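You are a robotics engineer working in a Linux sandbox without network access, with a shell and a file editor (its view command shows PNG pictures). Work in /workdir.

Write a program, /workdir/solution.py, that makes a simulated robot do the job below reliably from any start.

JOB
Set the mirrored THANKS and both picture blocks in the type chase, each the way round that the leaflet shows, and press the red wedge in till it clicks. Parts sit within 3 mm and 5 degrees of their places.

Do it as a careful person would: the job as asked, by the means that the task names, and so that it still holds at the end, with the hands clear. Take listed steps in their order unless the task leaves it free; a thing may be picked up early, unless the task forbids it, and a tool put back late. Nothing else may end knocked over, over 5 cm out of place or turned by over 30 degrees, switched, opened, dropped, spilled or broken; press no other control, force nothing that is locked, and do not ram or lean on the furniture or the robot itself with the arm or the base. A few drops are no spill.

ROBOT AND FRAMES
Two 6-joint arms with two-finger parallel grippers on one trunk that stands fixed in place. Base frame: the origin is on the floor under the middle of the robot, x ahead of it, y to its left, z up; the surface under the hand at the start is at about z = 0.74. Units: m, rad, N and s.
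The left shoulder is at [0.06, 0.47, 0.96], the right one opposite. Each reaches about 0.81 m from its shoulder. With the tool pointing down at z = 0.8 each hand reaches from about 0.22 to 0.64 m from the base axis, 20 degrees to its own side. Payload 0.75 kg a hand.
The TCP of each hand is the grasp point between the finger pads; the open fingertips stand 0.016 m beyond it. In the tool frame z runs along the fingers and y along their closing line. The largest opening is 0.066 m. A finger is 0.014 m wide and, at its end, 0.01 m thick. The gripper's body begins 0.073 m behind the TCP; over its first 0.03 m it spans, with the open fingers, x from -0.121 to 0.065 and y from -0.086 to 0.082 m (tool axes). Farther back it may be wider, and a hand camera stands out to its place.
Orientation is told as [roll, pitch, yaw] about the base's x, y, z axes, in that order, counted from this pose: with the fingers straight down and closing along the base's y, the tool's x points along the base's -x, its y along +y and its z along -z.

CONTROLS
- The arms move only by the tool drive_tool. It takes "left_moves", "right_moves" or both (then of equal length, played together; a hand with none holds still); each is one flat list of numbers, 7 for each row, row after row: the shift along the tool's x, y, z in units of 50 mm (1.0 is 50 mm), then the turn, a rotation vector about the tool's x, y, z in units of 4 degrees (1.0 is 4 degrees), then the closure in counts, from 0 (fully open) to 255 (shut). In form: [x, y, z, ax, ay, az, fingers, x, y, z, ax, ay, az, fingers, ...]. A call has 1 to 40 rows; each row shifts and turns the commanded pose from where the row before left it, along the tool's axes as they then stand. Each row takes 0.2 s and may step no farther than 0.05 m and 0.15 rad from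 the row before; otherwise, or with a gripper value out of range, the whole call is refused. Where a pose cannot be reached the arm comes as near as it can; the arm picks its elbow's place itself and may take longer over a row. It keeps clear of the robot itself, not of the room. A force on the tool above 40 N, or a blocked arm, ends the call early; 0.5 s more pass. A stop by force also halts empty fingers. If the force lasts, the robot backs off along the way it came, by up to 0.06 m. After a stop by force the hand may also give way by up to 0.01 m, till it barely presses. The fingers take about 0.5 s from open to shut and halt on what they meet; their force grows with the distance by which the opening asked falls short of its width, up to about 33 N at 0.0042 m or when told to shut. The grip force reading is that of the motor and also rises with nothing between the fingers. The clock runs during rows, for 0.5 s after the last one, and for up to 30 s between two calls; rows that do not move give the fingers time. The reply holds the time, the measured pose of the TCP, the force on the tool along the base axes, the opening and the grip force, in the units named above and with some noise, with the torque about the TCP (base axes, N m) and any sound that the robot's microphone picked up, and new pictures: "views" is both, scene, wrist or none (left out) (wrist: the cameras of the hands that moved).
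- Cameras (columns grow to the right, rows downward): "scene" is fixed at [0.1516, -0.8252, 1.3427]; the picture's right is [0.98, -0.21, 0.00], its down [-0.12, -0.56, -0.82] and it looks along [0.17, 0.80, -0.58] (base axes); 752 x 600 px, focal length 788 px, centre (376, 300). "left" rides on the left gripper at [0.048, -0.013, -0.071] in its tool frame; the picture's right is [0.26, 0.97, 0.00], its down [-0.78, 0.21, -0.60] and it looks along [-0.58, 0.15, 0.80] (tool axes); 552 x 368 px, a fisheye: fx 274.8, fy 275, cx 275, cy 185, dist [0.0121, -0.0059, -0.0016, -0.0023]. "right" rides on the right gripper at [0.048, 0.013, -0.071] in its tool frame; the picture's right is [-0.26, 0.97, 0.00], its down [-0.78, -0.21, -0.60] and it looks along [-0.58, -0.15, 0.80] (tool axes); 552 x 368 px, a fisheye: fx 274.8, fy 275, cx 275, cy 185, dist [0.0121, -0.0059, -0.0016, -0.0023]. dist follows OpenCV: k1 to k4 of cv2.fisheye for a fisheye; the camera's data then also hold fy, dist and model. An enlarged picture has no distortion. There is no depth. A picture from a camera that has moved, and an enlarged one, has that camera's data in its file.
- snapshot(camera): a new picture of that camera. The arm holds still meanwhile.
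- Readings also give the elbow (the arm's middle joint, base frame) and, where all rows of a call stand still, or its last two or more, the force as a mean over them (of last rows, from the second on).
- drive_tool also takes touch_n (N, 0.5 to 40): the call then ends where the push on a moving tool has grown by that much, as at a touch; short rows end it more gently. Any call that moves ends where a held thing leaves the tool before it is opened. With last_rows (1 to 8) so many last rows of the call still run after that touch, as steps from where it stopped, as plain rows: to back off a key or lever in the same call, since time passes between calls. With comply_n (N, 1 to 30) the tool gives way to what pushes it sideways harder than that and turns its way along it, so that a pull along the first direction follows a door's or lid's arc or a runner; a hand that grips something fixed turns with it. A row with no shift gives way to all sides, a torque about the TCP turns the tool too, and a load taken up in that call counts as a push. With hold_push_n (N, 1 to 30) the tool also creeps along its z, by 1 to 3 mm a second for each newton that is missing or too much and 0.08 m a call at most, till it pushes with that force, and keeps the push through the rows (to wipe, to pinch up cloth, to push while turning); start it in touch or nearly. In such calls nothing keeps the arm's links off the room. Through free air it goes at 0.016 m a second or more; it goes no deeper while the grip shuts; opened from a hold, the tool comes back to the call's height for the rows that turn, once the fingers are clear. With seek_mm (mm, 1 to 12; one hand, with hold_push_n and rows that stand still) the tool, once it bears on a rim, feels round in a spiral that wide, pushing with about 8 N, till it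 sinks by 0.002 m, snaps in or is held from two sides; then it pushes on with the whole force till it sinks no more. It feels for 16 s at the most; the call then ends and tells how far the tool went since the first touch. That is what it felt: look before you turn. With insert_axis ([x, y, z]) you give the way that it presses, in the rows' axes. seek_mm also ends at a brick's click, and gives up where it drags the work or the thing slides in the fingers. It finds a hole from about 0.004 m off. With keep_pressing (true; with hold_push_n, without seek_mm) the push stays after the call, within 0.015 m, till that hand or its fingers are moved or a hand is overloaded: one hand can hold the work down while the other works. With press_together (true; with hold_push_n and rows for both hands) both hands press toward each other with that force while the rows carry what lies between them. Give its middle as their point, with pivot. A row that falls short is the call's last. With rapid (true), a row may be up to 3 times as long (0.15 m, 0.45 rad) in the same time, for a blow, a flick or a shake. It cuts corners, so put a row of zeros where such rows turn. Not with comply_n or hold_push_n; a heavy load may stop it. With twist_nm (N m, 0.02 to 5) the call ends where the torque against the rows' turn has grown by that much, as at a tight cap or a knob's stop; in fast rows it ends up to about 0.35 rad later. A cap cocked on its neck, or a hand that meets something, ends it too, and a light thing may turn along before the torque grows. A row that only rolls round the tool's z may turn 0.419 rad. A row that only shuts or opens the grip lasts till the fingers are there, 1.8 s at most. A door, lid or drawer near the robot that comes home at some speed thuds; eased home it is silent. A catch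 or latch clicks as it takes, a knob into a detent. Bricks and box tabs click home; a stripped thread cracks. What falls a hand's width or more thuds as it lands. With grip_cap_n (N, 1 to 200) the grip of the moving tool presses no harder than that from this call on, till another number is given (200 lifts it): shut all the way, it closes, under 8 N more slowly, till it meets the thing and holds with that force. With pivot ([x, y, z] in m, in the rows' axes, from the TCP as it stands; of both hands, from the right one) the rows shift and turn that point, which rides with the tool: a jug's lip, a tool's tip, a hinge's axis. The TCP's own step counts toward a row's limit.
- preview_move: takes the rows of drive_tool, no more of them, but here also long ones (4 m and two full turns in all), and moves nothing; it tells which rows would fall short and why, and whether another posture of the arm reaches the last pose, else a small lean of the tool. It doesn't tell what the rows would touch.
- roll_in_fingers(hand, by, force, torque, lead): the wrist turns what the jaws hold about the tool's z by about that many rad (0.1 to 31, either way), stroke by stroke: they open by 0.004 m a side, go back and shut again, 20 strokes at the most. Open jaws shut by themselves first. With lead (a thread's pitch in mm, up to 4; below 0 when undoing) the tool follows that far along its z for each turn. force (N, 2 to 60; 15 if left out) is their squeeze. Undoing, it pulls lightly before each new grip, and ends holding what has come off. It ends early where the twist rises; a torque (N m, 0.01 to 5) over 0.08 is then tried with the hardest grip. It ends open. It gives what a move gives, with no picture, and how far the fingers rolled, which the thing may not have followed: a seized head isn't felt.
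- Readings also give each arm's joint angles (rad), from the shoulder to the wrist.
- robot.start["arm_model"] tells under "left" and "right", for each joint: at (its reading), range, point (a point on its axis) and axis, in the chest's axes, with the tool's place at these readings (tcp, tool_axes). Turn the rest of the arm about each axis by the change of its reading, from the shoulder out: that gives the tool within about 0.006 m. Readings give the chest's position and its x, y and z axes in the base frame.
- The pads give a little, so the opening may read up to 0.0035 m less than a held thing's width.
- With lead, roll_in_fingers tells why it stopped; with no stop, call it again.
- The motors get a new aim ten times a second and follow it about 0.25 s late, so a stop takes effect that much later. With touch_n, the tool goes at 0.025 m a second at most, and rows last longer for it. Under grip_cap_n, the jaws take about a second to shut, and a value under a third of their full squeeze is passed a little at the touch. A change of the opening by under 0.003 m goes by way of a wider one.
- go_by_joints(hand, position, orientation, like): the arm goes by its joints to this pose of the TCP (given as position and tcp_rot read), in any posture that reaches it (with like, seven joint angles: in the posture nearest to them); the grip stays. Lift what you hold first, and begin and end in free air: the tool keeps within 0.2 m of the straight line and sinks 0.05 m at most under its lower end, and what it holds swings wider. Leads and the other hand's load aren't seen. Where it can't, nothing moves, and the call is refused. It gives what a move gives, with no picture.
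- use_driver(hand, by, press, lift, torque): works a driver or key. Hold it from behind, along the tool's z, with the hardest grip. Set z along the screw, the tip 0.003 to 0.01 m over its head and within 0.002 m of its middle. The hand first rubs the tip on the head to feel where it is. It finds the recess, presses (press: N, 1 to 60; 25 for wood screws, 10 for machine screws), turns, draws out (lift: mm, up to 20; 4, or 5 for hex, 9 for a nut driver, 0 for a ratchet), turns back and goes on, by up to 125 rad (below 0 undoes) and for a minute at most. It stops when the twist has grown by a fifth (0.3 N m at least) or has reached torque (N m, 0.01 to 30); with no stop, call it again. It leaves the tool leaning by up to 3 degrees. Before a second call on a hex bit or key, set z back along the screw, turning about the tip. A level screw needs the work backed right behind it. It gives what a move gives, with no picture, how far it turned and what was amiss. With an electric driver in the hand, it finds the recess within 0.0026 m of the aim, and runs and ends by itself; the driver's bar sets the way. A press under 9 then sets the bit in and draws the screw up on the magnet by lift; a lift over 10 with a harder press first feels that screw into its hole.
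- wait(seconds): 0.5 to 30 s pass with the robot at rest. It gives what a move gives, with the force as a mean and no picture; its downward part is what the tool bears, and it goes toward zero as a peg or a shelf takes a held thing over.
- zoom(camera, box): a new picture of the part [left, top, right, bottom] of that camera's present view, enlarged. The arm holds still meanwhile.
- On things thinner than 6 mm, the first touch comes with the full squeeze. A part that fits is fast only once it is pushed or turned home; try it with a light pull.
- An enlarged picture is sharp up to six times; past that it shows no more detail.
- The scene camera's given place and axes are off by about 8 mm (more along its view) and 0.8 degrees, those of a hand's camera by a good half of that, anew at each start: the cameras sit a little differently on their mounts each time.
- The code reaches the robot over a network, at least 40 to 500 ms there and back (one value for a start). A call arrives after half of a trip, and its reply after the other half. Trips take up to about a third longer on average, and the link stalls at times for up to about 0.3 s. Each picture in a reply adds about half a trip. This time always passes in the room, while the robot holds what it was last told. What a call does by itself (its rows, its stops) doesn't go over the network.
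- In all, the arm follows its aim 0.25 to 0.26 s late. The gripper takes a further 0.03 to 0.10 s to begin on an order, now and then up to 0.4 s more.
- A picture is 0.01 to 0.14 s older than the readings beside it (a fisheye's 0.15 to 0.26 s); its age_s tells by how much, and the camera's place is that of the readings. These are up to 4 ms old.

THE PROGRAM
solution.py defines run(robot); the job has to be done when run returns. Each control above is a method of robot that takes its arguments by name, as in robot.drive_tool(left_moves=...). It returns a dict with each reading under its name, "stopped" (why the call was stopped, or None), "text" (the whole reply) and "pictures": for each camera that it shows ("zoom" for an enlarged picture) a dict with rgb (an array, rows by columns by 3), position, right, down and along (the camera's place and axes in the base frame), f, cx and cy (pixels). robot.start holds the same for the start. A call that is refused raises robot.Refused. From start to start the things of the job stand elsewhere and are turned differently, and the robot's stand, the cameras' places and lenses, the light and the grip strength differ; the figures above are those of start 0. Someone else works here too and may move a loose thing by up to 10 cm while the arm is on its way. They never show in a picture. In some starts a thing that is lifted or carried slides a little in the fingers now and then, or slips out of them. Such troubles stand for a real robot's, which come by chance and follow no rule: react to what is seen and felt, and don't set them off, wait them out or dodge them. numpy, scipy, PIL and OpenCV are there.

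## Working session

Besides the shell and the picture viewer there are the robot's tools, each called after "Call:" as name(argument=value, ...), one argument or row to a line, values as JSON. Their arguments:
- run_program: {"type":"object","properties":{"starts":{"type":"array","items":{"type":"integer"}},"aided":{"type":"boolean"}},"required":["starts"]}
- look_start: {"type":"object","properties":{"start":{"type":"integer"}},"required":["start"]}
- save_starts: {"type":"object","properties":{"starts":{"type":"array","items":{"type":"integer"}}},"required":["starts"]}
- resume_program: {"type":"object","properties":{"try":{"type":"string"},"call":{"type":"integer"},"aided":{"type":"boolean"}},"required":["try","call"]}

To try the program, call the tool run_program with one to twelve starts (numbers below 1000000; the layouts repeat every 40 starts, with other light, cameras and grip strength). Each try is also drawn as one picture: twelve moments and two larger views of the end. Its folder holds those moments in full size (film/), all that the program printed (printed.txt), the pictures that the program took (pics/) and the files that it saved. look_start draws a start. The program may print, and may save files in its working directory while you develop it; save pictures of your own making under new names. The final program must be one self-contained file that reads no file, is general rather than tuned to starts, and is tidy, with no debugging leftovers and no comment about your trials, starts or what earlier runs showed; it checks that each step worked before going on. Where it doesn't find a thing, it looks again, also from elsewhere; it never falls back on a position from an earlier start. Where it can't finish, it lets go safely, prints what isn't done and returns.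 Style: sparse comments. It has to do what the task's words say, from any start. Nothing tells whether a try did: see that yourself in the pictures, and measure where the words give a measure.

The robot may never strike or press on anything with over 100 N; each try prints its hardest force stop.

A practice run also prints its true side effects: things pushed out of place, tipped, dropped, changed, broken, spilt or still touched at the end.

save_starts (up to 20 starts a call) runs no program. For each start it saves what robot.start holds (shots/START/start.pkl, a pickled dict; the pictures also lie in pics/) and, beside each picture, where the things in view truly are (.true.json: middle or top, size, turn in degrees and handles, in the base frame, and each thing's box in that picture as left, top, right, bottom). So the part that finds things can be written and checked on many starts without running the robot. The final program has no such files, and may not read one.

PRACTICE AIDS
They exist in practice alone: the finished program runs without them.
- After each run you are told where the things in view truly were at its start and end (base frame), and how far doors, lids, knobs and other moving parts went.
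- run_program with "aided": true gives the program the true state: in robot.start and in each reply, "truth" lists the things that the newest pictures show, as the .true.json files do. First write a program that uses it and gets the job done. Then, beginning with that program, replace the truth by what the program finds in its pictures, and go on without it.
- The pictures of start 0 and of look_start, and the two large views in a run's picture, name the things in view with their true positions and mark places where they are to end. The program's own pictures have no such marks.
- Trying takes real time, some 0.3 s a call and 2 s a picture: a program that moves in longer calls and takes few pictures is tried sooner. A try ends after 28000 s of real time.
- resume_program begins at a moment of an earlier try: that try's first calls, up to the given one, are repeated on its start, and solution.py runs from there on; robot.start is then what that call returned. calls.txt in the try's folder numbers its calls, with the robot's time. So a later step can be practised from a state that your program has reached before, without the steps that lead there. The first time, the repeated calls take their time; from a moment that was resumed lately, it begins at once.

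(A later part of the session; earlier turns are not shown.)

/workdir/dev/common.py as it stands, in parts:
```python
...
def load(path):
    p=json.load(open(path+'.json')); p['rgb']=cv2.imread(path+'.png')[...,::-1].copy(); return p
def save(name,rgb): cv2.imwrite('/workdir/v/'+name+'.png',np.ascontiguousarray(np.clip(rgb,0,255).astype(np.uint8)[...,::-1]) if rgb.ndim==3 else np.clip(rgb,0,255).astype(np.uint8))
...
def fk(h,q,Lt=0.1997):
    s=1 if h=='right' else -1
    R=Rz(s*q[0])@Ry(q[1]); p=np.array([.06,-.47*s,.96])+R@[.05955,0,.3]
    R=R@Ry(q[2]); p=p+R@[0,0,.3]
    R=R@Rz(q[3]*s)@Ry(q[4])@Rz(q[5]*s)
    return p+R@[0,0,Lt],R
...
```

```bash
cd /workdir && cat > dev/src/a_geometry.py <<'E'
"""Sets the mirrored THANKS, the two picture blocks and the red wedge in the type chase.

Lengths are in mm, angles in rad, poses are 4 x 4 matrices. The frame of a part or of the
chase has its origin in the middle of the underside; a part is the right way round when its
axes are those of the chase.
"""
import itertools
from collections import namedtuple

import cv2
import numpy as np
from numpy.linalg import inv, norm
from scipy.ndimage import map_coordinates
from scipy.optimize import least_squares
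from scipy.spatial import ConvexHull
from scipy.spatial.transform import Rotation

DEG = np.pi / 180
TABLE_Z = 740.0
TIP = 16.0
CHASE_SIZE = (175.0, 115.9, 15.0)
FLOOR_Z = 6.0
POCKETS = {'row': (-71.4, 71.45, -41.5, -10.35), 'fern': (-71.4, 9.48, 10.4, 43.6),
           'daisy': (20.27, 71.45, 10.4, 43.6)}
LETTERS = 'SKNAHT'
WOOD_Z, GLYPH_Z = 20.4, 23.0
SIZES = {'S': (20.5, 30, WOOD_Z), 'K': (22.5, 30, WOOD_Z), 'N': (21.8, 30, WOOD_Z),
         'A': (24.0, 30, WOOD_Z), 'H': (21.2, 30, WOOD_Z), 'T': (19.8, 30, WOOD_Z),
         'fern': (80.0, 32, WOOD_Z), 'daisy': (50.0, 32, WOOD_Z), 'wedge': (12.0, 30, 20.5)}
WEDGE_FOOT, WEDGE_KNEE = 8.0, 8.0

# Outlines of the raised faces, x,y in 0.1 mm; a semicolon begins a hole.
GLYPHS = {
    'S': '-20,125 -39,119 -64,103 -75,86 -82,69 -82,49 -29,49 -21,68 -9,76 5,76 20,70 25,60 22,47 '
         '13,41 -52,22 -74,3 -85,-23 -88,-49 -84,-70 -76,-91 -51,-116 -12,-126 38,-121 68,-104 '
         '85,-74 88,-39 33,-39 30,-59 22,-66 11,-70 -16,-67 -25,-62 -28,-53 -21,-42 -3,-34 '
         '38,-24 57,-14 75,4 86,38 84,72 67,103 36,122 13,125',
    'K': '-95,125 -33,21 -97,-125 -30,-125 9,-35 40,-68 40,-125 97,-125 97,125 40,125 40,23 -24,125',
    'N': '-94,125 -94,-125 -40,-125 39,-3 39,-125 94,-125 94,125 40,125 -39,3 -39,125',
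    'A': '36,125 -36,125 -105,-125 -43,-125 -33,-90 34,-90 43,-125 105,-125; 1,52 21,-35 -20,-35',
    'H': '-91,125 -91,-125 -33,-125 -33,-30 33,-30 33,-125 91,-125 91,125 33,125 33,34 -33,34 -33,125',
    'T': '-84,125 -84,63 -27,63 -27,-125 27,-125 27,63 84,63 84,125',
    'fern': '-375,-36 -348,-83 -323,-108 -301,-100 -287,-62 -261,-109 -228,-145 -206,-107 -201,-76 '
            '-164,-129 -147,-123 -133,-83 -106,-117 -91,-123 -67,-77 -34,-112 -8,-65 24,-100 52,-59 '
            '80,-80 102,-44 134,-70 160,-38 187,-51 208,-27 233,-37 253,-20 274,-26 294,-11 '
            '314,-19 376,5 329,27 311,22 296,38 271,30 253,49 227,38 207,63 179,47 161,75 140,66 '
            '129,49 107,89 80,78 68,111 57,122 35,107 17,81 3,123 -7,134 -28,117 -51,77 -64,112 '
            '-78,123 -101,108 -109,86 -118,120 -142,146 -182,81 -194,124 -214,142 -234,118 '
            '-257,70 -290,105 -308,98 -340,47 -345,2',
    'daisy': '219,28 186,42 199,66 197,82 178,84 142,71 140,109 126,130 105,116 84,133 64,102 '
             '43,108 35,98 35,72 43,46 -4,49 -39,31 -56,15 -45,2 -107,6 -60,36 -26,84 -16,109 '
             '-55,101 -90,83 -126,43 -140,12 -217,23 -220,14 -112,-9 16,-16 -6,-40 -16,-67 -1,-75 '
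             '29,-73 23,-113 35,-134 64,-112 82,-122 97,-109 118,-123 138,-86 174,-100 181,-79 '
             '173,-52 210,-36 193,-7 214,13'}

TABLE, GREEN, STEEL, WOOD = (100, 132, 170), (62, 88, 76), (205, 200, 195), (215, 178, 122)
METAL, RED, BLACK = (92, 92, 88), (195, 62, 52), (42, 42, 43)


class Trouble(Exception):
    """A step went wrong, and the scene has to be looked at anew."""


# ---------------------------------------------------------------- poses

def shift(x=0.0, y=0.0, z=0.0):
    pose = np.eye(4)
    pose[:3, 3] = x, y, z
    return pose


def turn(x=0.0, y=0.0, z=0.0):
    pose = np.eye(4)
    pose[:3, :3] = cv2.Rodrigues(np.array([x, y, z], float))[0]
    return pose


def nudge(step):
    return shift(*step[:3]) @ turn(*step[3:])


def offset(pose):
    return np.r_[pose[:3, 3], Rotation.from_matrix(pose[:3, :3]).as_rotvec()]


def blend(first, second, share):
    return first @ nudge(offset(inv(first) @ second) * share)


def flat(x, y, yaw=0.0):
    return shift(x, y, TABLE_Z) @ turn(z=yaw)


def yaw_of(pose):
    return np.arctan2(pose[1, 0] - pose[0, 1], pose[0, 0] + pose[1, 1])


def levelled(pose):
    return flat(pose[0, 3], pose[1, 3], yaw_of(pose))


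def apply(pose, points):
    return np.asarray(points, float) @ pose[:3, :3].T + pose[:3, 3]


def unit(vectors):
    return vectors / (norm(vectors, axis=-1, keepdims=True) + 1e-12)


def box(x0, x1, y0, y1, z0, z1):
    return np.array(list(itertools.product((x0, x1), (y0, y1), (z0, z1))), float)


DOWN = turn(y=np.pi)


# ---------------------------------------------------------------- shapes

class Shape:
    """Coloured convex solids, perhaps with a raised glyph, and points along all their edges."""

    def __init__(self, solids, glyph=None, spacing=1.5):
        self.solids, self.glyph, edges = [], None, []
        for corners, colour in solids:
            hull = ConvexHull(corners)
            self.solids.append((np.unique(hull.equations.round(5), axis=0), np.array(colour, float)))
            for i, j in itertools.combinations(range(len(hull.simplices)), 2):
                shared = sorted(set(hull.simplices[i]) & set(hull.simplices[j]))
                if len(shared) == 2 and hull.equations[i, :3] @ hull.equations[j, :3] < 0.99:
                    edges.append(corners[shared])
        if glyph:
            rings = [np.array([p.split(',') for p in ring.split()], np.int32) for ring in glyph.split(';')]
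            self.glyph = np.zeros((400, 900), np.uint8)
            cv2.fillPoly(self.glyph, [ring + (450, 200) for ring in rings], 1)
            for ring, z in itertools.product(rings, (WOOD_Z, GLYPH_Z)):
                ring = np.c_[ring / 10, np.full(len(ring), z)]
                edges += list(zip(ring, np.roll(ring, 1, axis=0)))
        points, tangents = [], []
        for a, b in edges:
            count = max(1, int(norm(b - a) / spacing))
            points += [a + (b - a) * (k + 0.5) / count for k in range(count)]
            tangents += [unit(b - a)] * count
        self.points, self.tangents = np.array(points), np.array(tangents)
        self.corners = np.concatenate([corners for corners, _ in solids])

    def cast(self, eye, rays, up):
        """Distance and colour at which rays from the eye meet the shape."""
        depth, colours = np.full(len(rays), np.inf), np.zeros((len(rays), 3))
        for planes, colour in self.solids:
            slope = rays @ planes[:, :3].T + 1e-12
            reach = -(planes[:, :3] @ eye + planes[:, 3]) / slope
            entries = np.where(slope < 0, reach, -np.inf)
            entry = entries.max(1)
            hit = (entry > 0) & (entry < depth) & (entry < np.where(slope > 0, reach, np.inf).min(1))
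            light = np.where(planes[:, :3] @ up > 0.6, 1.0, 0.5)
            depth[hit], colours[hit] = entry[hit], light[entries[hit].argmax(1), None] * colour
        if self.glyph is not None:
            for z in np.linspace(GLYPH_Z, WOOD_Z + 0.02, 6):
                reach = (z - eye[2]) / (rays[:, 2] + 1e-12)
                cell = np.clip((eye[:2] + reach[:, None] * rays[:, :2]) * 10 + (450.5, 200.5), 0, (899, 399))
                hit = self.glyph[cell[:, 1].astype(int), cell[:, 0].astype(int)] > 0
                hit &= (reach > 0) & (reach < depth)
                depth[hit], colours[hit] = reach[hit], np.multiply(METAL, 1.0 if z == GLYPH_Z else 0.6)
        return depth, colours


def part_shape(name):
    x, y, z = np.multiply(SIZES[name], (0.5, 0.5, 1))
    if name == 'wedge':
        foot = box(-WEDGE_FOOT / 2, WEDGE_FOOT / 2, -y, y, 0, 0)[::2]
        return Shape([(np.r_[box(-x, x, -y, y, WEDGE_KNEE, z), foot], RED)], spacing=0.8)
    return Shape([(box(-x, x, -y, y, 0, z), WOOD)], GLYPHS[name])


def chase_shape():
    x, y, z = np.multiply(CHASE_SIZE, (0.5, 0.5, 1))
    row, fern, daisy = POCKETS.values()
    bars = [(-x, x, -y, row[2]), (-x, x, row[3], fern[2]), (-x, x, fern[3], y),
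            (-x, row[0], -y, y), (row[1], x, -y, y), (fern[1], daisy[0], row[3], y)]
    solids = [(box(*bar, 0 if k != 1 else 1, z), GREEN) for k, bar in enumerate(bars)]
    solids += [(box(*pocket, FLOOR_Z - 0.1, FLOOR_Z), STEEL) for pocket in POCKETS.values()]
    return Shape(solids, spacing=3.0)


def finger_shape(side):
    """One finger in the tool's frame, with the jaws shut."""
    corners = [(sx * (FW + FS * s), side * inner * (FT + FO * s), TIP - s)
               for sx in (-1, 1) for inner in (0, 1) for s in (0, 70)]
    return Shape([(np.array(corners), BLACK)], spacing=1.0)


FW, FS, FT, FO = 5, .268, 1.5, .325
SHAPES = {name: part_shape(name) for name in SIZES}
SHAPES.update({'chase': chase_shape(), 1: finger_shape(1), -1: finger_shape(-1)})
E
cat > dev/src/b_vision.py <<'E'


# ---------------------------------------------------------------- seeing

def features(rgb):
    """Warmth, redness and a little brightness: what tells the materials apart in sun and shade."""
    r, g, b = np.moveaxis(np.asarray(rgb, np.float32), -1, 0)
    total = r + g + b + 90
    return np.stack([(r - b) / total, 0.6 * (r + b - 2 * g) / total, 0.13 * np.log(total)], -1)


def render(scene, eye, rays):
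    """Distance and colour along rays into a scene, which maps the names of shapes to poses."""
    depth, colours = np.full(len(rays), np.inf), np.tile(np.array(TABLE, float), (len(rays), 1))
    for name, pose in scene.items():
        near, seen = SHAPES[name].cast(apply(inv(pose), eye), rays @ pose[:3, :3], pose[2, :3])
        hit = near < depth
        depth[hit], colours[hit] = near[hit], seen[hit]
    return depth, colours


Fit = namedtuple('Fit', 'pose score count')


class View:
    """An enlarged picture with the pose of its camera."""

    def __init__(self, picture, camera):
        self.rgb, self.focal = picture['rgb'], picture['f']
        self.centre = np.array([picture['cx'], picture['cy']]) - 0.35
        self.features = features(cv2.GaussianBlur(self.rgb.astype(np.float32), (0, 0), 0.9))
        self.camera = camera

    @property
    def eye(self):
        return self.camera[:3, 3]

    def pixels(self, points):
        local = apply(inv(self.camera), points)
        return self.focal * local[..., :2] / np.maximum(local[..., 2:], 1e-6) + self.centre

    def rays(self, pixels):
        local = np.c_[(pixels - self.centre) / self.focal, np.ones(len(pixels))]
        return unit(local) @ self.camera[:3, :3].T

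    def inside(self, pixels):
        return ((pixels > 1) & (pixels < np.subtract(self.rgb.shape[1::-1], 2))).all(-1)

    def sample(self, pixels):
        where = [pixels[..., 1], pixels[..., 0]]
        return np.stack([map_coordinates(self.features[..., k], where, order=1, mode='nearest')
                         for k in range(3)], -1)

    def outline(self, name, pose, scene):
        """The shape's edge points that should show, their normals in the picture and the step in colour."""
        shape, scene = SHAPES[name], {**scene, name: pose}
        local, points = shape.points, apply(pose, shape.points)
        pixels = self.pixels(points)
        along = unit(self.pixels(points + 0.1 * shape.tangents @ pose[:3, :3].T) - pixels)
        distance = norm(points - self.eye, axis=1)
        keep = self.inside(pixels) & (render(scene, self.eye, unit(points - self.eye))[0] > distance - 0.4)
        local, pixels, normals = local[keep], pixels[keep], along[keep] @ [[0, 1], [-1, 0]]
        scale = self.focal / np.median(distance)
        far = max(0.6 * scale, 2.0)
        probes = pixels + np.array([-far, -0.15 * scale, 0.15 * scale, far])[:, None, None] * normals
        seen = features(render(scene, self.eye, self.rays(probes.reshape(-1, 2)))[1]).reshape(4, -1, 3)
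        steps = seen[2] - seen[1]
        size = norm(steps, axis=1)
        clean = np.maximum(norm(seen[0] - seen[1], axis=1), norm(seen[3] - seen[2], axis=1)) < 0.6 * size
        keep = clean & (size > 0.055)
        return local[keep], normals[keep], steps[keep], scale

    def profiles(self, pixels, normals, steps, reach):
        """How much of the expected step shows at each half pixel across the edges."""
        places = np.arange(-np.ceil(reach) - 1.5, np.ceil(reach) + 1.6, 0.5)
        seen = self.sample(pixels[:, None] + places[:, None] * normals[:, None])
        level = np.einsum('ijk,ik->ij', seen, steps) / (steps ** 2).sum(1, keepdims=True)
        return places[3:-3], level[:, 6:] - level[:, :-6]

    def fit(self, name, guess, slack, scene=None, reach=3.0, anchor=None):
        """Fits a shape to the picture's edges; slack is the doubt about the anchor, in its own axes."""
        pose, scene = guess, scene or {}
        anchor = guess if anchor is None else anchor
        ranges = [r for r in (reach, reach / 2, reach / 4) if r > 0.7] + [0.7, 0.5]
        for stage, span in enumerate(ranges):
            local, normals, steps, scale = self.outline(name, pose, scene)
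            if len(local) < 12:
                return Fit(guess, 0.0, 0)
            span = max(span * scale, 2.0)
            pixels = self.pixels(apply(pose, local))
            places, strength = self.profiles(pixels, normals, steps, span)
            rows, expected = np.arange(len(local)), np.zeros(len(local))
            if stage == 0:
                grid = np.linspace(-span, span, 31)
                moves = np.clip(np.array(list(itertools.product(grid, grid))) @ normals.T, -span, span)
                votes = np.clip(strength, 0, 0.5)[rows, np.rint((moves - places[0]) * 2).astype(int)].sum(1)
                expected = moves[votes.argmax()]
            near = np.exp(-((places - expected[:, None]) / (span * (0.5 if stage == 0 else 1.2))) ** 2)
            best = np.clip((strength * near).argmax(1), 1, len(places) - 2)
            before, peak, after = (strength[rows, best + k] for k in (-1, 0, 1))
            found = places[best] + np.clip(0.25 * (after - before) / np.maximum(2 * peak - before - after, 1e-3), -1, 1)
            edges = pixels + found[:, None] * normals
            trust = np.clip(peak / 0.4 - 0.2, 0, 1) / (0.6 * scale) ** 2
            miss = expected - found
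            for _ in range(4):
                weights = trust / (1 + (miss / max(0.2 * span, 0.5)) ** 2) ** 2
                now = self.pixels(apply(pose, local))
                slopes = np.array([((self.pixels(apply(pose @ nudge(step), local)) - now) * normals).sum(1) / 1e-4
                                   for step in np.eye(6) * 1e-4])
                miss = ((now - edges) * normals).sum(1)
                prior = 1 / np.square(slack)
                step = -np.linalg.solve(slopes * weights @ slopes.T + np.diag(prior),
                                        slopes @ (weights * miss) + prior * offset(inv(anchor) @ pose))
                pose, miss = pose @ nudge(step), miss + step @ slopes
        good = np.clip(peak / 0.25, 0, 1) * np.exp(-(miss / max(0.3 * scale, 1.0)) ** 2)
        return Fit(pose, good.mean(), len(local))
E
cat > dev/lib.py <<'E'
import sys,pickle,json,time,glob; sys.path.insert(0,'/workdir/dev')
for _f in sorted(glob.glob('/workdir/dev/src/*.py')): exec(compile(open(_f).read(),_f,'exec'))
from common import save,grid as mosaic,load
np.set_printoptions(precision=2,suppress=True,linewidth=200)
def campose(z):
    T=np.eye(4); u,_,vt=np.linalg.svd(np.array([z['right'],z['down'],z['along']],float).T); T[:3,:3]=u@vt; T[:3,3]=np.array(z['position'])*1000; return T
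def key(n): return n.split()[1].upper() if 'letter' in n else 'wedge' if 'wedge' in n else 'chase' if 'chase' in n else n.split()[0] if 'block' in n else n
def truepose(t): return flat(t['centre'][0]*1000,t['centre'][1]*1000,t['yaw']*DEG)
def draw(v,items,scene={},k=1):
    im=cv2.resize(v.rgb,None,fx=k,fy=k,interpolation=cv2.INTER_CUBIC)
    for n,p in items.items():
        l=v.outline(n,p,{**scene,**items})[0]
        for u in v.pixels(apply(p,l)): cv2.circle(im,(int(((u[0]+.5)*k-.5)*8),int(((u[1]+.5)*k-.5)*8)),6,(0,255,0),-1,cv2.LINE_AA,3)
    return im
E
cat > dev/t2.py <<'E'
exec(open('/workdir/dev/lib.py').read())
R=[];ims=[]
for st in (0,40):
    log,lag,T=pickle.load(open(f'runs/010_start{st}/log.pkl','rb'))
    for tag,h,b,z in log:
        if tag=='chase': continue
        n=key(tag); v=View(z,campose(z)); g=truepose(T[tag]); t0=time.time()
        best=max((v.fit(n,shift(dx,dy,0)@g,[20,20,10,.05,.05,.2],reach=4) for dx in (-12,-6,0,6,12) for dy in (-15,-9,-3,3)),key=lambda f:f.score*min(1,f.count/60))
        best=v.fit(n,best.pose,[20,20,10,.1,.1,.2],reach=1)
        print(st,n,h,round(best.score,2),best.count,offset(inv(g)@best.pose)*[1,1,1,57,57,57],round((time.time()-t0)/21,3))
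        R.append((n,z,best.pose,best.score))
        if st==0: ims.append(cv2.resize(draw(v,{n:best.pose}),None,fx=.5,fy=.5,interpolation=cv2.INTER_AREA))
pickle.dump(R,open('dev/t2.pkl','wb')); save('a',mosaic(ims[:30],6))
E
python dev/t2.py | awk 'NR%3==0'
```

```text
0 K right 0.87 168 [-0.1  -1.   -1.08 -0.06 -0.91 -2.46] 0.047
0 A right 0.85 188 [-10.3    1.89  -2.42   0.87   0.86  -2.88] 0.049
0 S right 0.83 181 [-1.19 -9.02 -2.55 -1.31 -0.1  -3.42] 0.047
0 S right 0.86 166 [-0.78 -4.74 -3.91  0.15 -0.45 -3.21] 0.045
0 daisy right 0.81 267 [ 0.88 -4.32 -1.3  -0.29 -0.45 -3.27] 0.048
0 wedge right 0.71 199 [-6.16  8.81 -3.52  0.95  0.33 -3.29] 0.044
0 N left 0.81 180 [ 5.32 -6.84  7.57  0.02 -3.4   1.89] 0.05
0 N left 0.84 182 [  1.77 -16.73   4.01  -0.97  -2.87   0.88] 0.047
0 H left 0.92 171 [ 7.27 11.32  6.24  2.3   0.93  2.41] 0.05
0 T left 0.49 132 [  9.76 -16.88  -4.04  -0.93  -0.69   2.56] 0.044
0 fern left 0.8 335 [2.69 7.27 8.58 2.78 1.48 1.87] 0.062
0 fern left 0.79 260 [11.62  8.87  7.02  3.53  0.51  0.7 ] 0.052
40 K right 0.87 168 [ 5.98  5.27 -2.54 -0.23 -1.66 -1.95] 0.059
40 A right 0.86 188 [-1.51  3.92 -2.94  0.63 -0.12 -2.36] 0.05
40 S right 0.83 181 [-0.12  0.32 -3.42 -0.55 -0.58 -2.89] 0.047
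40 S right 0.83 167 [ 5.13  1.92 -2.26  0.36 -1.26 -2.64] 0.046
40 daisy right 0.79 267 [ 0.92  4.24 -2.49  0.46 -1.07 -2.78] 0.05
40 wedge right 0.7 199 [ 1.77  4.14 -4.41  0.14 -0.03 -2.82] 0.043
40 N left 0.78 144 [ 12.9  -16.66   2.25  -1.27  -3.59   2.07] 0.049
40 N left 0.3 172 [ 11.88 -13.32   1.41   0.15  -1.92   1.81] 0.047
40 H left 0.83 181 [-3.25 16.84  0.83  3.35  1.73  2.61] 0.048
40 T left 0.86 150 [ -6.32 -13.13   3.37  -1.51  -0.87   2.58] 0.044
40 fern left 0.83 329 [ 8.39 17.71  2.95  3.48  0.47  2.06] 0.058
40 fern left 0.78 258 [ 8.32 20.14  2.35  4.39 -0.03  0.43] 0.054
```

View /workdir/v/a.png

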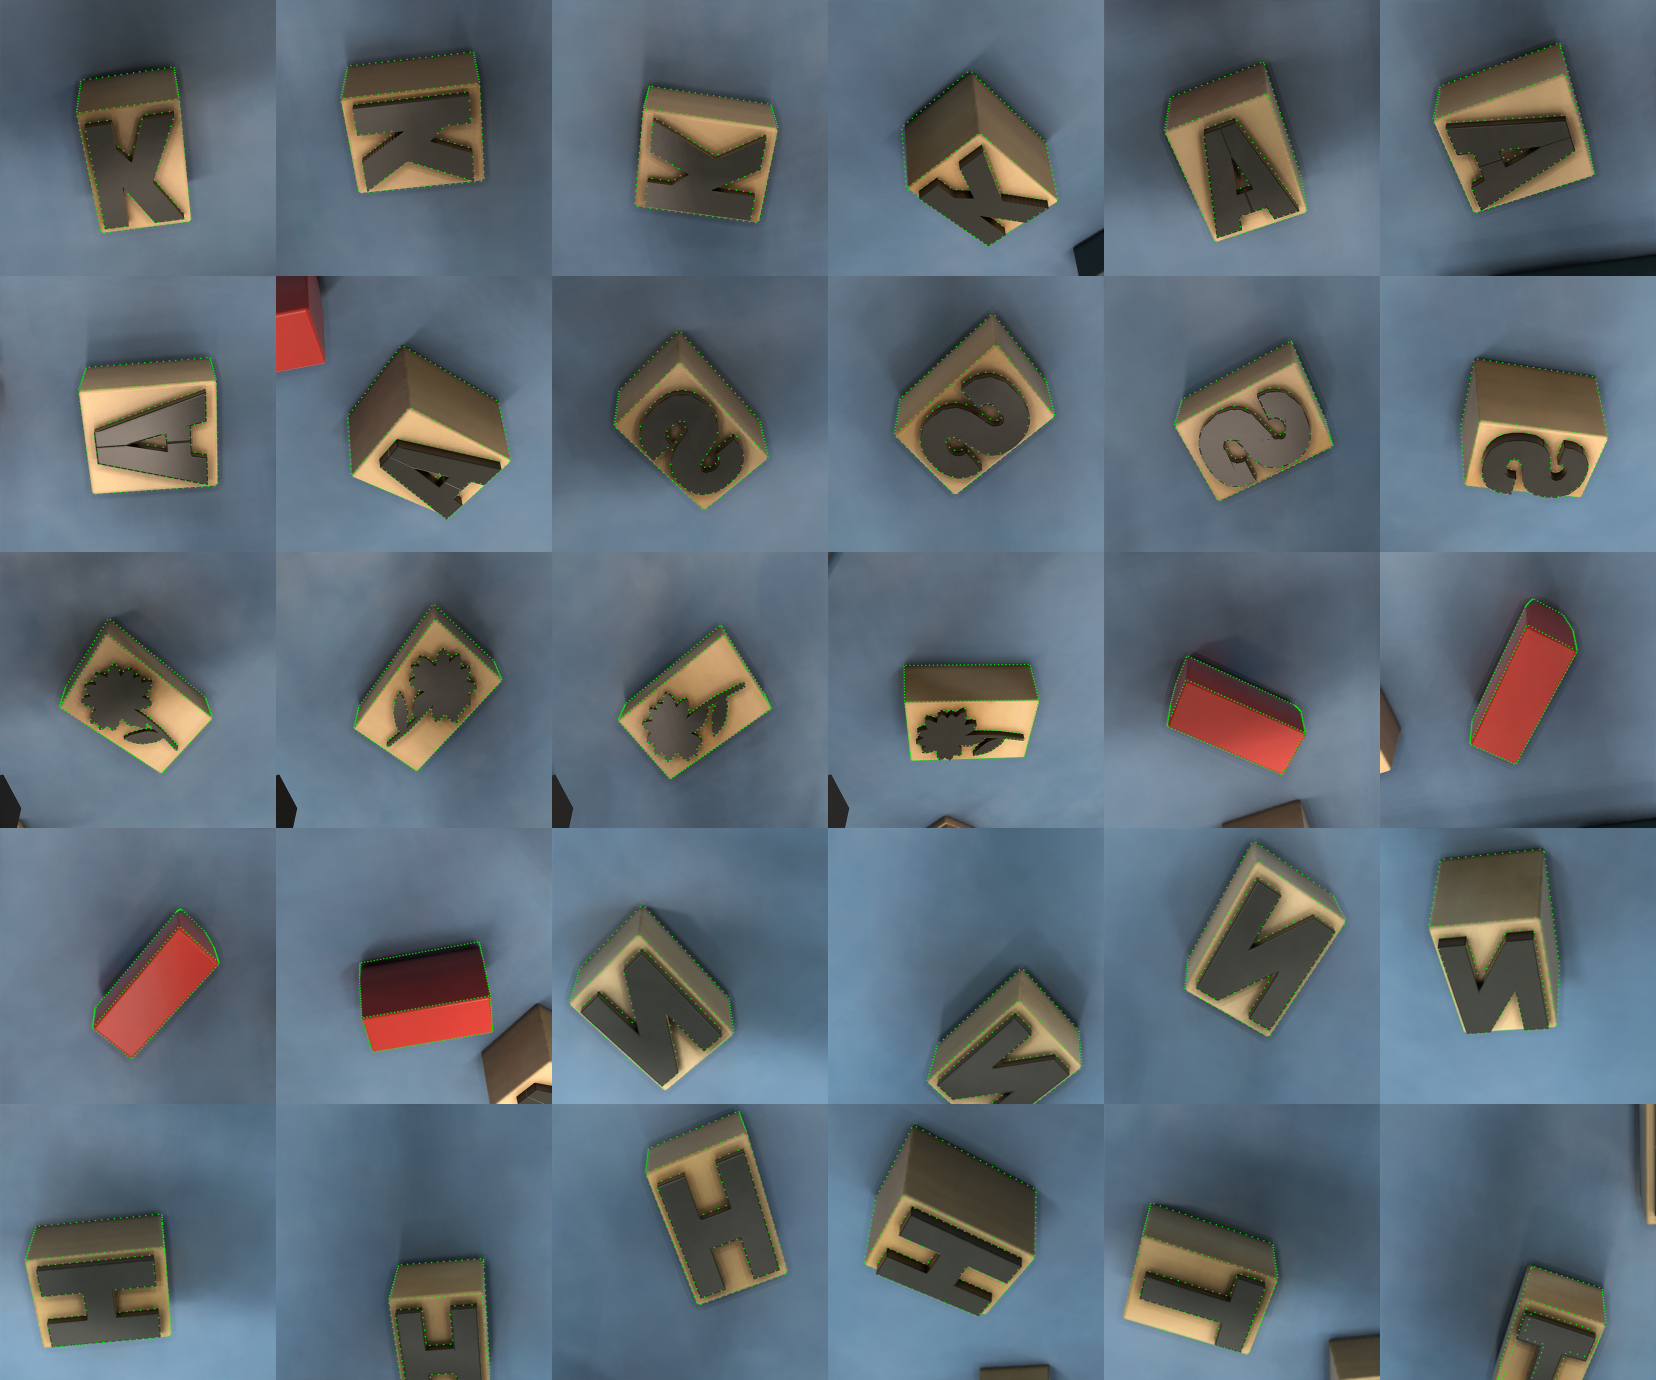

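```bash
cd /workdir && cat > dev/t3.py <<'E'
exec(open('/workdir/dev/lib.py').read())
R=[(n,View(z,campose(z)),p) for n,z,p,s in pickle.load(open('dev/t2.pkl','rb')) if s>.65]
B=[r for r in R if r[0]!='wedge'][::2]; W=[r for r in R if r[0]=='wedge']
for wz,gh in itertools.product((19.6,19.9,20.2,20.5),(2.6,2.9,3.2)):
    WOOD_Z,GLYPH_Z=wz,wz+gh
    for n in GLYPHS: SIZES[n]=SIZES[n][:2]+(wz,); SHAPES[n]=part_shape(n)
    print(wz,gh,np.mean([v.fit(n,p@shift(z=20.4-wz),[20,20,10,.1,.1,.2],reach=1).score for n,v,p in B]).round(3))
from scipy.optimize import minimize
def f(x):
    global WEDGE_FOOT,WEDGE_KNEE
    WEDGE_FOOT,WEDGE_KNEE=x[:2]; SIZES['wedge']=(x[3],30,x[2]); SHAPES['wedge']=part_shape('wedge')
    return -np.mean([v.fit(n,p@shift(z=20.5-x[2]),[20,20,10,.03,.03,.2],reach=1).score for n,v,p in W])
x0=np.array([8,8,20.5,12.]); o=minimize(f,x0,method='Nelder-Mead',options=dict(initial_simplex=np.r_[[x0],x0+np.diag([-1,1.5,-.5,.2])],maxfev=120)); print(o.x,o.fun,f(x0))
E
python dev/t3.py
```

```text
19.6 2.6 0.795
19.6 2.9 0.793
19.6 3.2 0.762
19.9 2.6 0.814
19.9 2.9 0.809
19.9 3.2 0.78
20.2 2.6 0.82
20.2 2.9 0.817
20.2 3.2 0.793
20.5 2.6 0.821
20.5 2.9 0.82
20.5 3.2 0.8
[ 4.26  7.34 20.93 11.92] -0.798868767446334 -0.720688097839458
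```

```bash
cd /workdir && cat > dev/t4.py <<'E'
exec(open('/workdir/dev/lib.py').read())
L=[l for l in pickle.load(open('runs/006_start0/log.pkl','rb')) if 'finger' in l[0]]
def toolpose(r,h):
    T=shift(*np.array(r[h+'_position'])*1000); T[:3,:3]=Rotation.from_euler('xyz',r[h+'_tcp_rot']).as_matrix(); return T@DOWN
ims=[]
for tag,h,b,z,r in L:
    T=toolpose(r,h); w=r[h+'_grip_width']*1000
    if w<30: continue
    v=View(z,campose(z)); 
    SHAPES['jaws']=Shape([(apply(shift(y=s*w/2),SHAPES[s].corners),BLACK) for s in (1,-1)],spacing=1.)
    F=[v.fit('jaws',T@shift(a,b,0),[8,8,8,.01,.01,.01],reach=6,anchor=T) for a in (-5,0,5) for b in (-5,0,5)]
    f=max(F,key=lambda f:f.score)
    print(h,w,round(f.score,2),f.count,offset(inv(T)@f.pose)*[1,1,1,57,57,57])
    ims.append(draw(v,{'jaws':f.pose}))
save('a',mosaic(ims,3))
E
python dev/t4.py
```

```text
left 66.10000000000001 0.51 137 [ 4.3   2.98 -5.84  0.02  0.02 -0.01]
left 48.9 0.49 158 [ 4.41  3.01 -5.99  0.04  0.08 -0.01]
left 33.2 0.53 201 [ 4.25  3.15 -5.34 -0.09 -0.2   0.04]
right 66.19999999999999 0.36 147 [ 8.99 -0.7   0.04 -0.04 -0.01  0.05]
right 49.099999999999994 0.33 170 [ 8.9   0.03  0.12 -0.02  0.01  0.03]
right 32.9 0.3 185 [ 9.35  0.12 -1.73 -0.04  0.02  0.04]
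```

View /workdir/v/a.png

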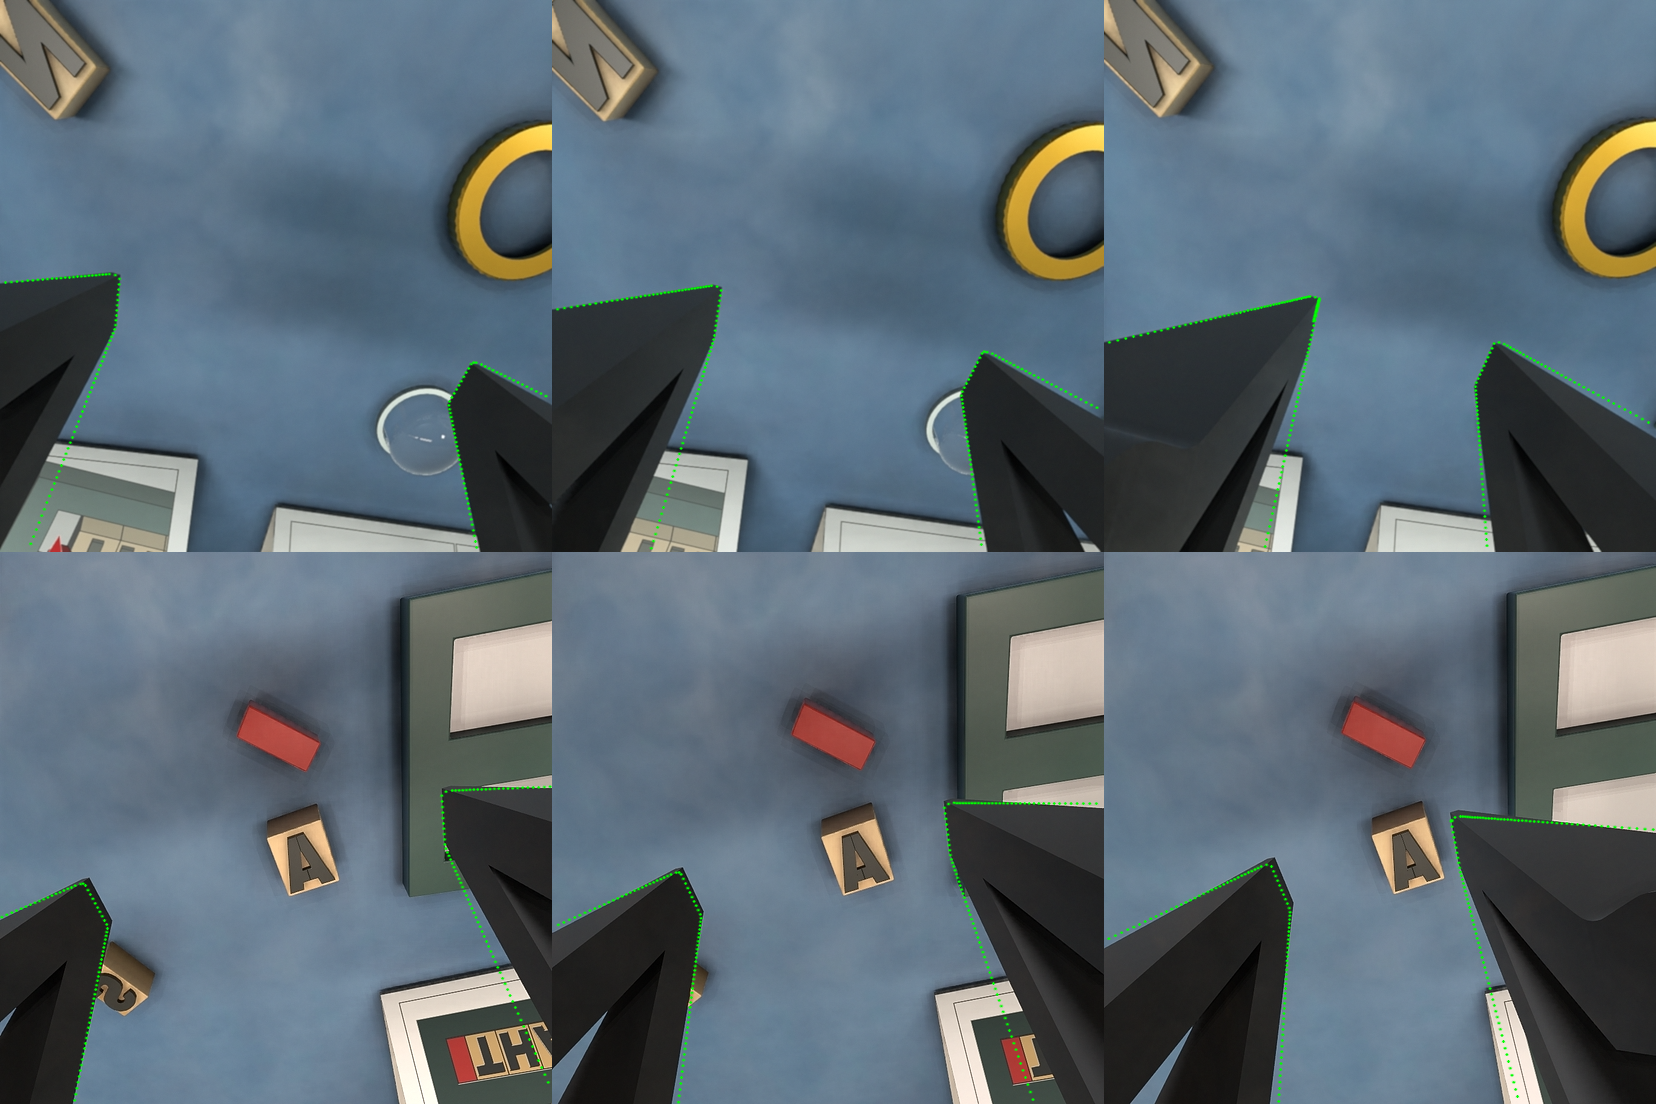

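```bash
cd /workdir && cat > dev/t5.py <<'E'
exec(open('/workdir/dev/lib.py').read())
L=[l for l in pickle.load(open('runs/006_start0/log.pkl','rb')) if 'finger' in l[0]]
def toolpose(r,h):
    T=shift(*np.array(r[h+'_position'])*1000); T[:3,:3]=Rotation.from_euler('xyz',r[h+'_tcp_rot']).as_matrix(); return T@DOWN
MR={'right':[-.13,-.46,-.08],'left':[.55,.31,.1]}; MT={'right':[-5.77,-.9,1.13],'left':[-2.01,-2.21,1.85]}
D=[]
for tag,h,b,z,r in L:
    w=r[h+'_grip_width']*1000
    if w<10: continue
    M=inv(toolpose(r,h))@campose(z); M[:3,:3]=turn(*np.radians(MR[h]))[:3,:3]@M[:3,:3]; M[:3,3]+=MT[h]
    v=View(z,M); F=cv2.GaussianBlur(z['rgb'][...,2].astype(np.float32),(0,0),.8)
    up=cv2.resize(F,None,fx=4,fy=4,interpolation=cv2.INTER_CUBIC)
    cs,_=cv2.findContours((up<92).astype(np.uint8),cv2.RETR_EXTERNAL,cv2.CHAIN_APPROX_NONE)
    P=np.concatenate([c[::8,0] for c in cs if len(c)>600])/4-.375
    g=cv2.morphologyEx(F,cv2.MORPH_GRADIENT,np.ones((5,5))); P=P[v.inside(P)]; P=P[g[P[:,1].astype(int),P[:,0].astype(int)]>45]
    D.append((h,w,v,P))
def sil(v,w,s,p,o):
    xp,xm,fp,fm,t0,fo,fi,gap=p
    C=np.array([(x,s*(w/2+gap+y),TIP-l) for l in (0,28) for x in (xp+fp*l,-xp-fm*l) for y in (fi*l,t0+fo*l)])+o
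    u=v.pixels(C); return u,ConvexHull(u)
def res(x,show=False):
    r=[]
    for h,w,v,P in D:
        o=x[8:11] if h=='right' else x[11:14]; d=[]
        for s in (1,-1):
            u,H=sil(v,w,s,x[:8],o); e=(P@H.equations[:,:2].T+H.equations[:,2]).max(1)
            tip=v.pixels(np.array([0,s*w/2,16])+[3,0,0]); d.append(np.where(norm(P-tip,axis=1)<110,e,99))
        d=np.array(d); d=d[abs(d).argmin(0),np.arange(len(P))]; r.append(d)
        if show: print(h,w,(abs(d)<1).sum(),(abs(d)<50).sum())
    return np.concatenate(r+[(x[4:5]-1.5)*3])
x=np.array([5,5,.27,.2,1.5,.32,0,0,3,0,0,2.5,0,-3.])
for fs in (8,4,2,1,.5):
    x=least_squares(res,x,loss='cauchy',f_scale=fs,x_scale='jac').x; print(np.round(x,3).tolist())
res(x,True); ims=[]
for h,w,v,P in D:
    im=v.rgb.copy()
    for s in (1,-1):
        u,H=sil(v,w,s,x[:8],x[8:11] if h=='right' else x[11:14]); cv2.polylines(im,[np.int32(u[H.vertices]*8)],True,(0,255,0),1,cv2.LINE_AA,3)
    ims.append(im[180:480,40:])
save('a',mosaic(ims,3))
E
python dev/t5.py
```

```text
[4.652, 130004.71, 0.19, 0.712, 2.805, 0.468, 0.26, -0.843, 2.929, -1.04, 2.815, 3.449, -0.349, -5.401]
[4.966, 30840.656, 0.191, 0.437, 1.92, 0.46, 0.129, -0.14, 2.593, -0.611, 2.768, 2.604, -0.152, -3.729]
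[5.004, 246822.297, 0.191, 0.393, 1.758, 0.458, 0.111, -0.031, 2.584, -0.505, 2.599, 2.477, -0.129, -3.472]
[5.0, 2961878.986, 0.191, 0.383, 1.733, 0.457, 0.108, -0.03, 2.631, -0.457, 2.444, 2.457, -0.145, -3.472]
[4.995, -313959177.919, 0.192, 0.376, 1.691, 0.457, 0.106, 0.015, 2.55, -0.465, 2.651, 2.361, -0.147, -3.352]
left 66.10000000000001 155 256
left 48.9 173 250
left 33.2 208 222
left 16.0 110 224
right 66.19999999999999 42 253
right 49.099999999999994 183 241
right 32.9 210 316
right 15.9 197 312
```

View /workdir/v/a.png

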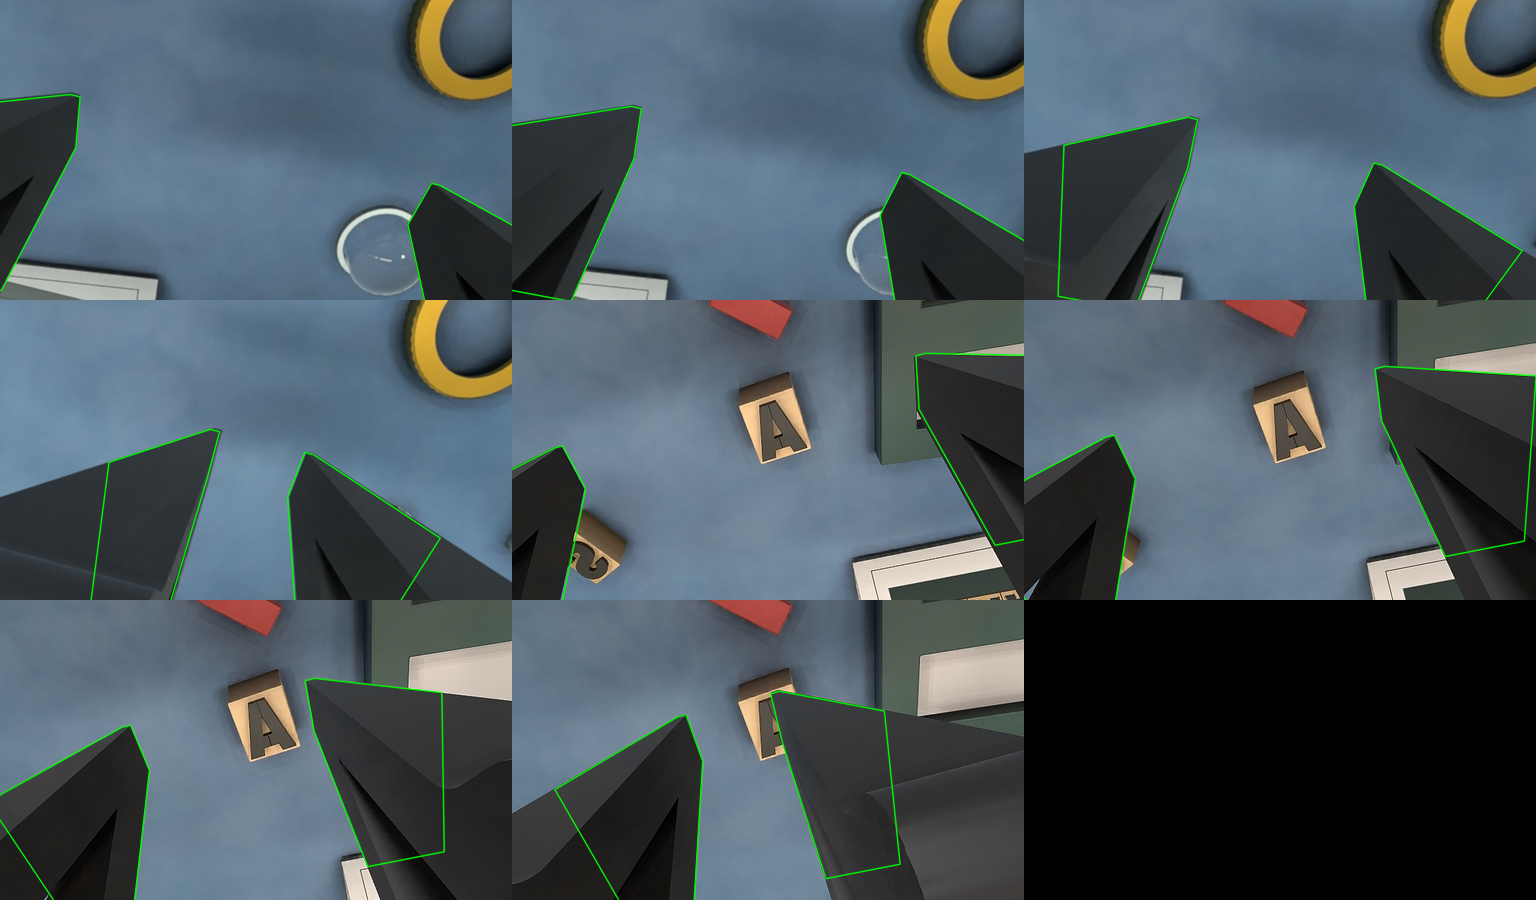

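```bash
cd /workdir && cat > dev/lag2.py <<'E'
import sys; sys.path.insert(0,'dev')
from common import *
np.set_printoptions(precision=1,suppress=True,linewidth=200)
A=[[] for _ in range(6)];Y=[[] for _ in range(6)];ID=[[] for _ in range(6)]
for k,st in enumerate((0,40,21,11)):
    log,lag,T=pickle.load(open(f'runs/010_start{st}/log.pkl','rb'))
    for a,b in zip(lag,lag[1:]):
        if a[0]!=b[0] or b[5]: continue
        h,qc,qr=b[:3]; mv=qr-a[2]; s=1 if h=='right' else -1
        p,R=fk(h,qr); J=np.array([(fk(h,qr+d)[0]-p)[2]/1e-5 for d in np.eye(6)*1e-5])
        for j in range(6):
            if abs(mv[j])>.006: A[j].append([np.sign(mv[j]),-J[j],1]); Y[j].append((qr-qc)[j]*1000); ID[j].append(k*2+(s<0))
for j in range(6):
    a,y,i=map(np.array,(A[j],Y[j],ID[j])); c=np.linalg.lstsq(a,y,rcond=None)[0]; e=y-a@c
    print(j,c,e.std().round(1),'db per arm',np.array([c[0]+(e*a[:,0])[i==m].mean() for m in range(8)]),'mean',np.array([e[i==m].mean() for m in range(8)]),'sd',np.array([e[i==m].std() for m in range(8)]))
E
python dev/lag2.py; python - <<'E'
import pickle
S=pickle.load(open('/workdir/shots/0/start.pkl','rb')); print({k:(v if k not in('pictures','arm_model','text') else '...') for k,v in S.items()}); print({k:v for k,v in S['pictures']['left'].items() if k!='rgb'})
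E
tail -5 runs/010_start0/calls.txt | cut -c1-300
```

```text
0 [-4.   0.   0.2] 2.2 db per arm [-2.8 -4.4 -3.8 -4.8 -3.5 -4.5 -4.2 -5. ] mean [-0.9  0.1  1.   0.4 -0.3  0.6 -0.3 -0.4] sd [2.2 1.5 2.1 2.5 2.1 2.3 1.8 2. ]
1 [-12.2  36.4   2.4] 4.5 db per arm [-12.7 -12.6 -12.4 -10.5 -13.7 -11.9 -12.5 -11.6] mean [ 1.4  1.2 -0.6  0.3 -0.  -2.6 -1.   1.3] sd [3.4 2.8 3.3 4.2 6.3 6.7 2.3 2.8]
2 [-6.8 39.2  0.9] 7.7 db per arm [-8.2 -6.9 -8.3 -6.1 -5.6 -3.2 -8.1 -8.4] mean [-2.   0.8 -0.3 -0.8 -1.3  3.6  0.  -0.1] sd [ 5.   4.7  5.5  5.7 10.7 14.   4.3  3.9]
3 [-2.1 37.3 -0.2] 2.4 db per arm [-2.4 -2.4 -2.  -1.9 -2.1 -2.4 -2.3 -1.4] mean [-0.2 -0.6 -0.3  0.6  0.2 -0.8  0.5  0.6] sd [2.6 2.1 2.4 2.1 2.2 2.4 2.2 2.5]
4 [-1.4 27.7 -0.7] 5.3 db per arm [-1.  -1.8 -1.6 -1.6 -1.8 -0.8 -1.5 -1.4] mean [ 1.8 -1.4  0.5  0.3  2.1 -2.   0.6 -1.7] sd [3.7 4.  4.2 4.6 6.8 8.5 3.4 3. ]
5 [-5.7  0.   0.2] 3.5 db per arm [-5.4 -6.1 -5.5 -5.5 -5.9 -6.5 -5.5 -5.4] mean [-0.9  0.7  0.6 -0.   1.2  0.3 -0.7 -1.2] sd [2.9 3.1 3.1 4.3 3.8 3.2 3.4 3.5]
{'stopped': None, 'text': '...', 'clock': 0.0, 'left_position': [0.2879, -0.0049, 0.9478], 'left_tcp_rot': [0.021, 0.01, -0.007], 'left_force': [0.8, -0.4, 0.0], 'left_torque': [0.0, -0.01, 0.0], 'left_grip_width': 0.0661, 'left_grasp_force': 0.1, 'left_joint angles': [1.124, 0.663, 0.0, 0.948, 0.002, 1.553, 1.115], 'left_elbow': [0.1582, 0.2626, 1.1592], 'right_position': [0.4184, -0.4156, 1.0658], 'right_tcp_rot': [-0.005, 0.021, 0.002], 'right_force': [-0.9, 0.0, 0.3], 'right_torque': [-0.01, 0.0, 0.03], 'right_grip_width': 0.0662, 'right_grasp_force': 0.1, 'right_joint angles': [0.152, 0.024, 0.0, 1.522, -0.002, 1.616, 0.148], 'right_elbow': [0.126, -0.4575, 1.2584], 'chest position': [-0.0002, -0.0, 0.96], 'chest axes': [[1.0, 0.0, 0.0], [0.0,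 1.0, 0.0], [0.0, 0.0, 1.0]], 'pictures': '...', 'arm_model': '...'}
{'position': array([ 0.2408, -0.0189,  1.0206]), 'right': array([-0.2487,  0.9684,  0.0207]), 'down': array([0.7827, 0.1884, 0.5931]), 'along': array([ 0.5705,  0.1637, -0.8049]), 'f': 274.8, 'cx': 275.0, 'cy': 185.0, 'fy': 275.0, 'dist': array([ 0.0121, -0.0059, -0.0016, -0.0023]), 'model': 'fisheye', 'age_s': 0.157}
319 400.3 s go_by_joints
320 401.3 s go_by_joints
321 402.4 s wait
322 402.4 s zoom
323 403.4 s go_by_joints
```

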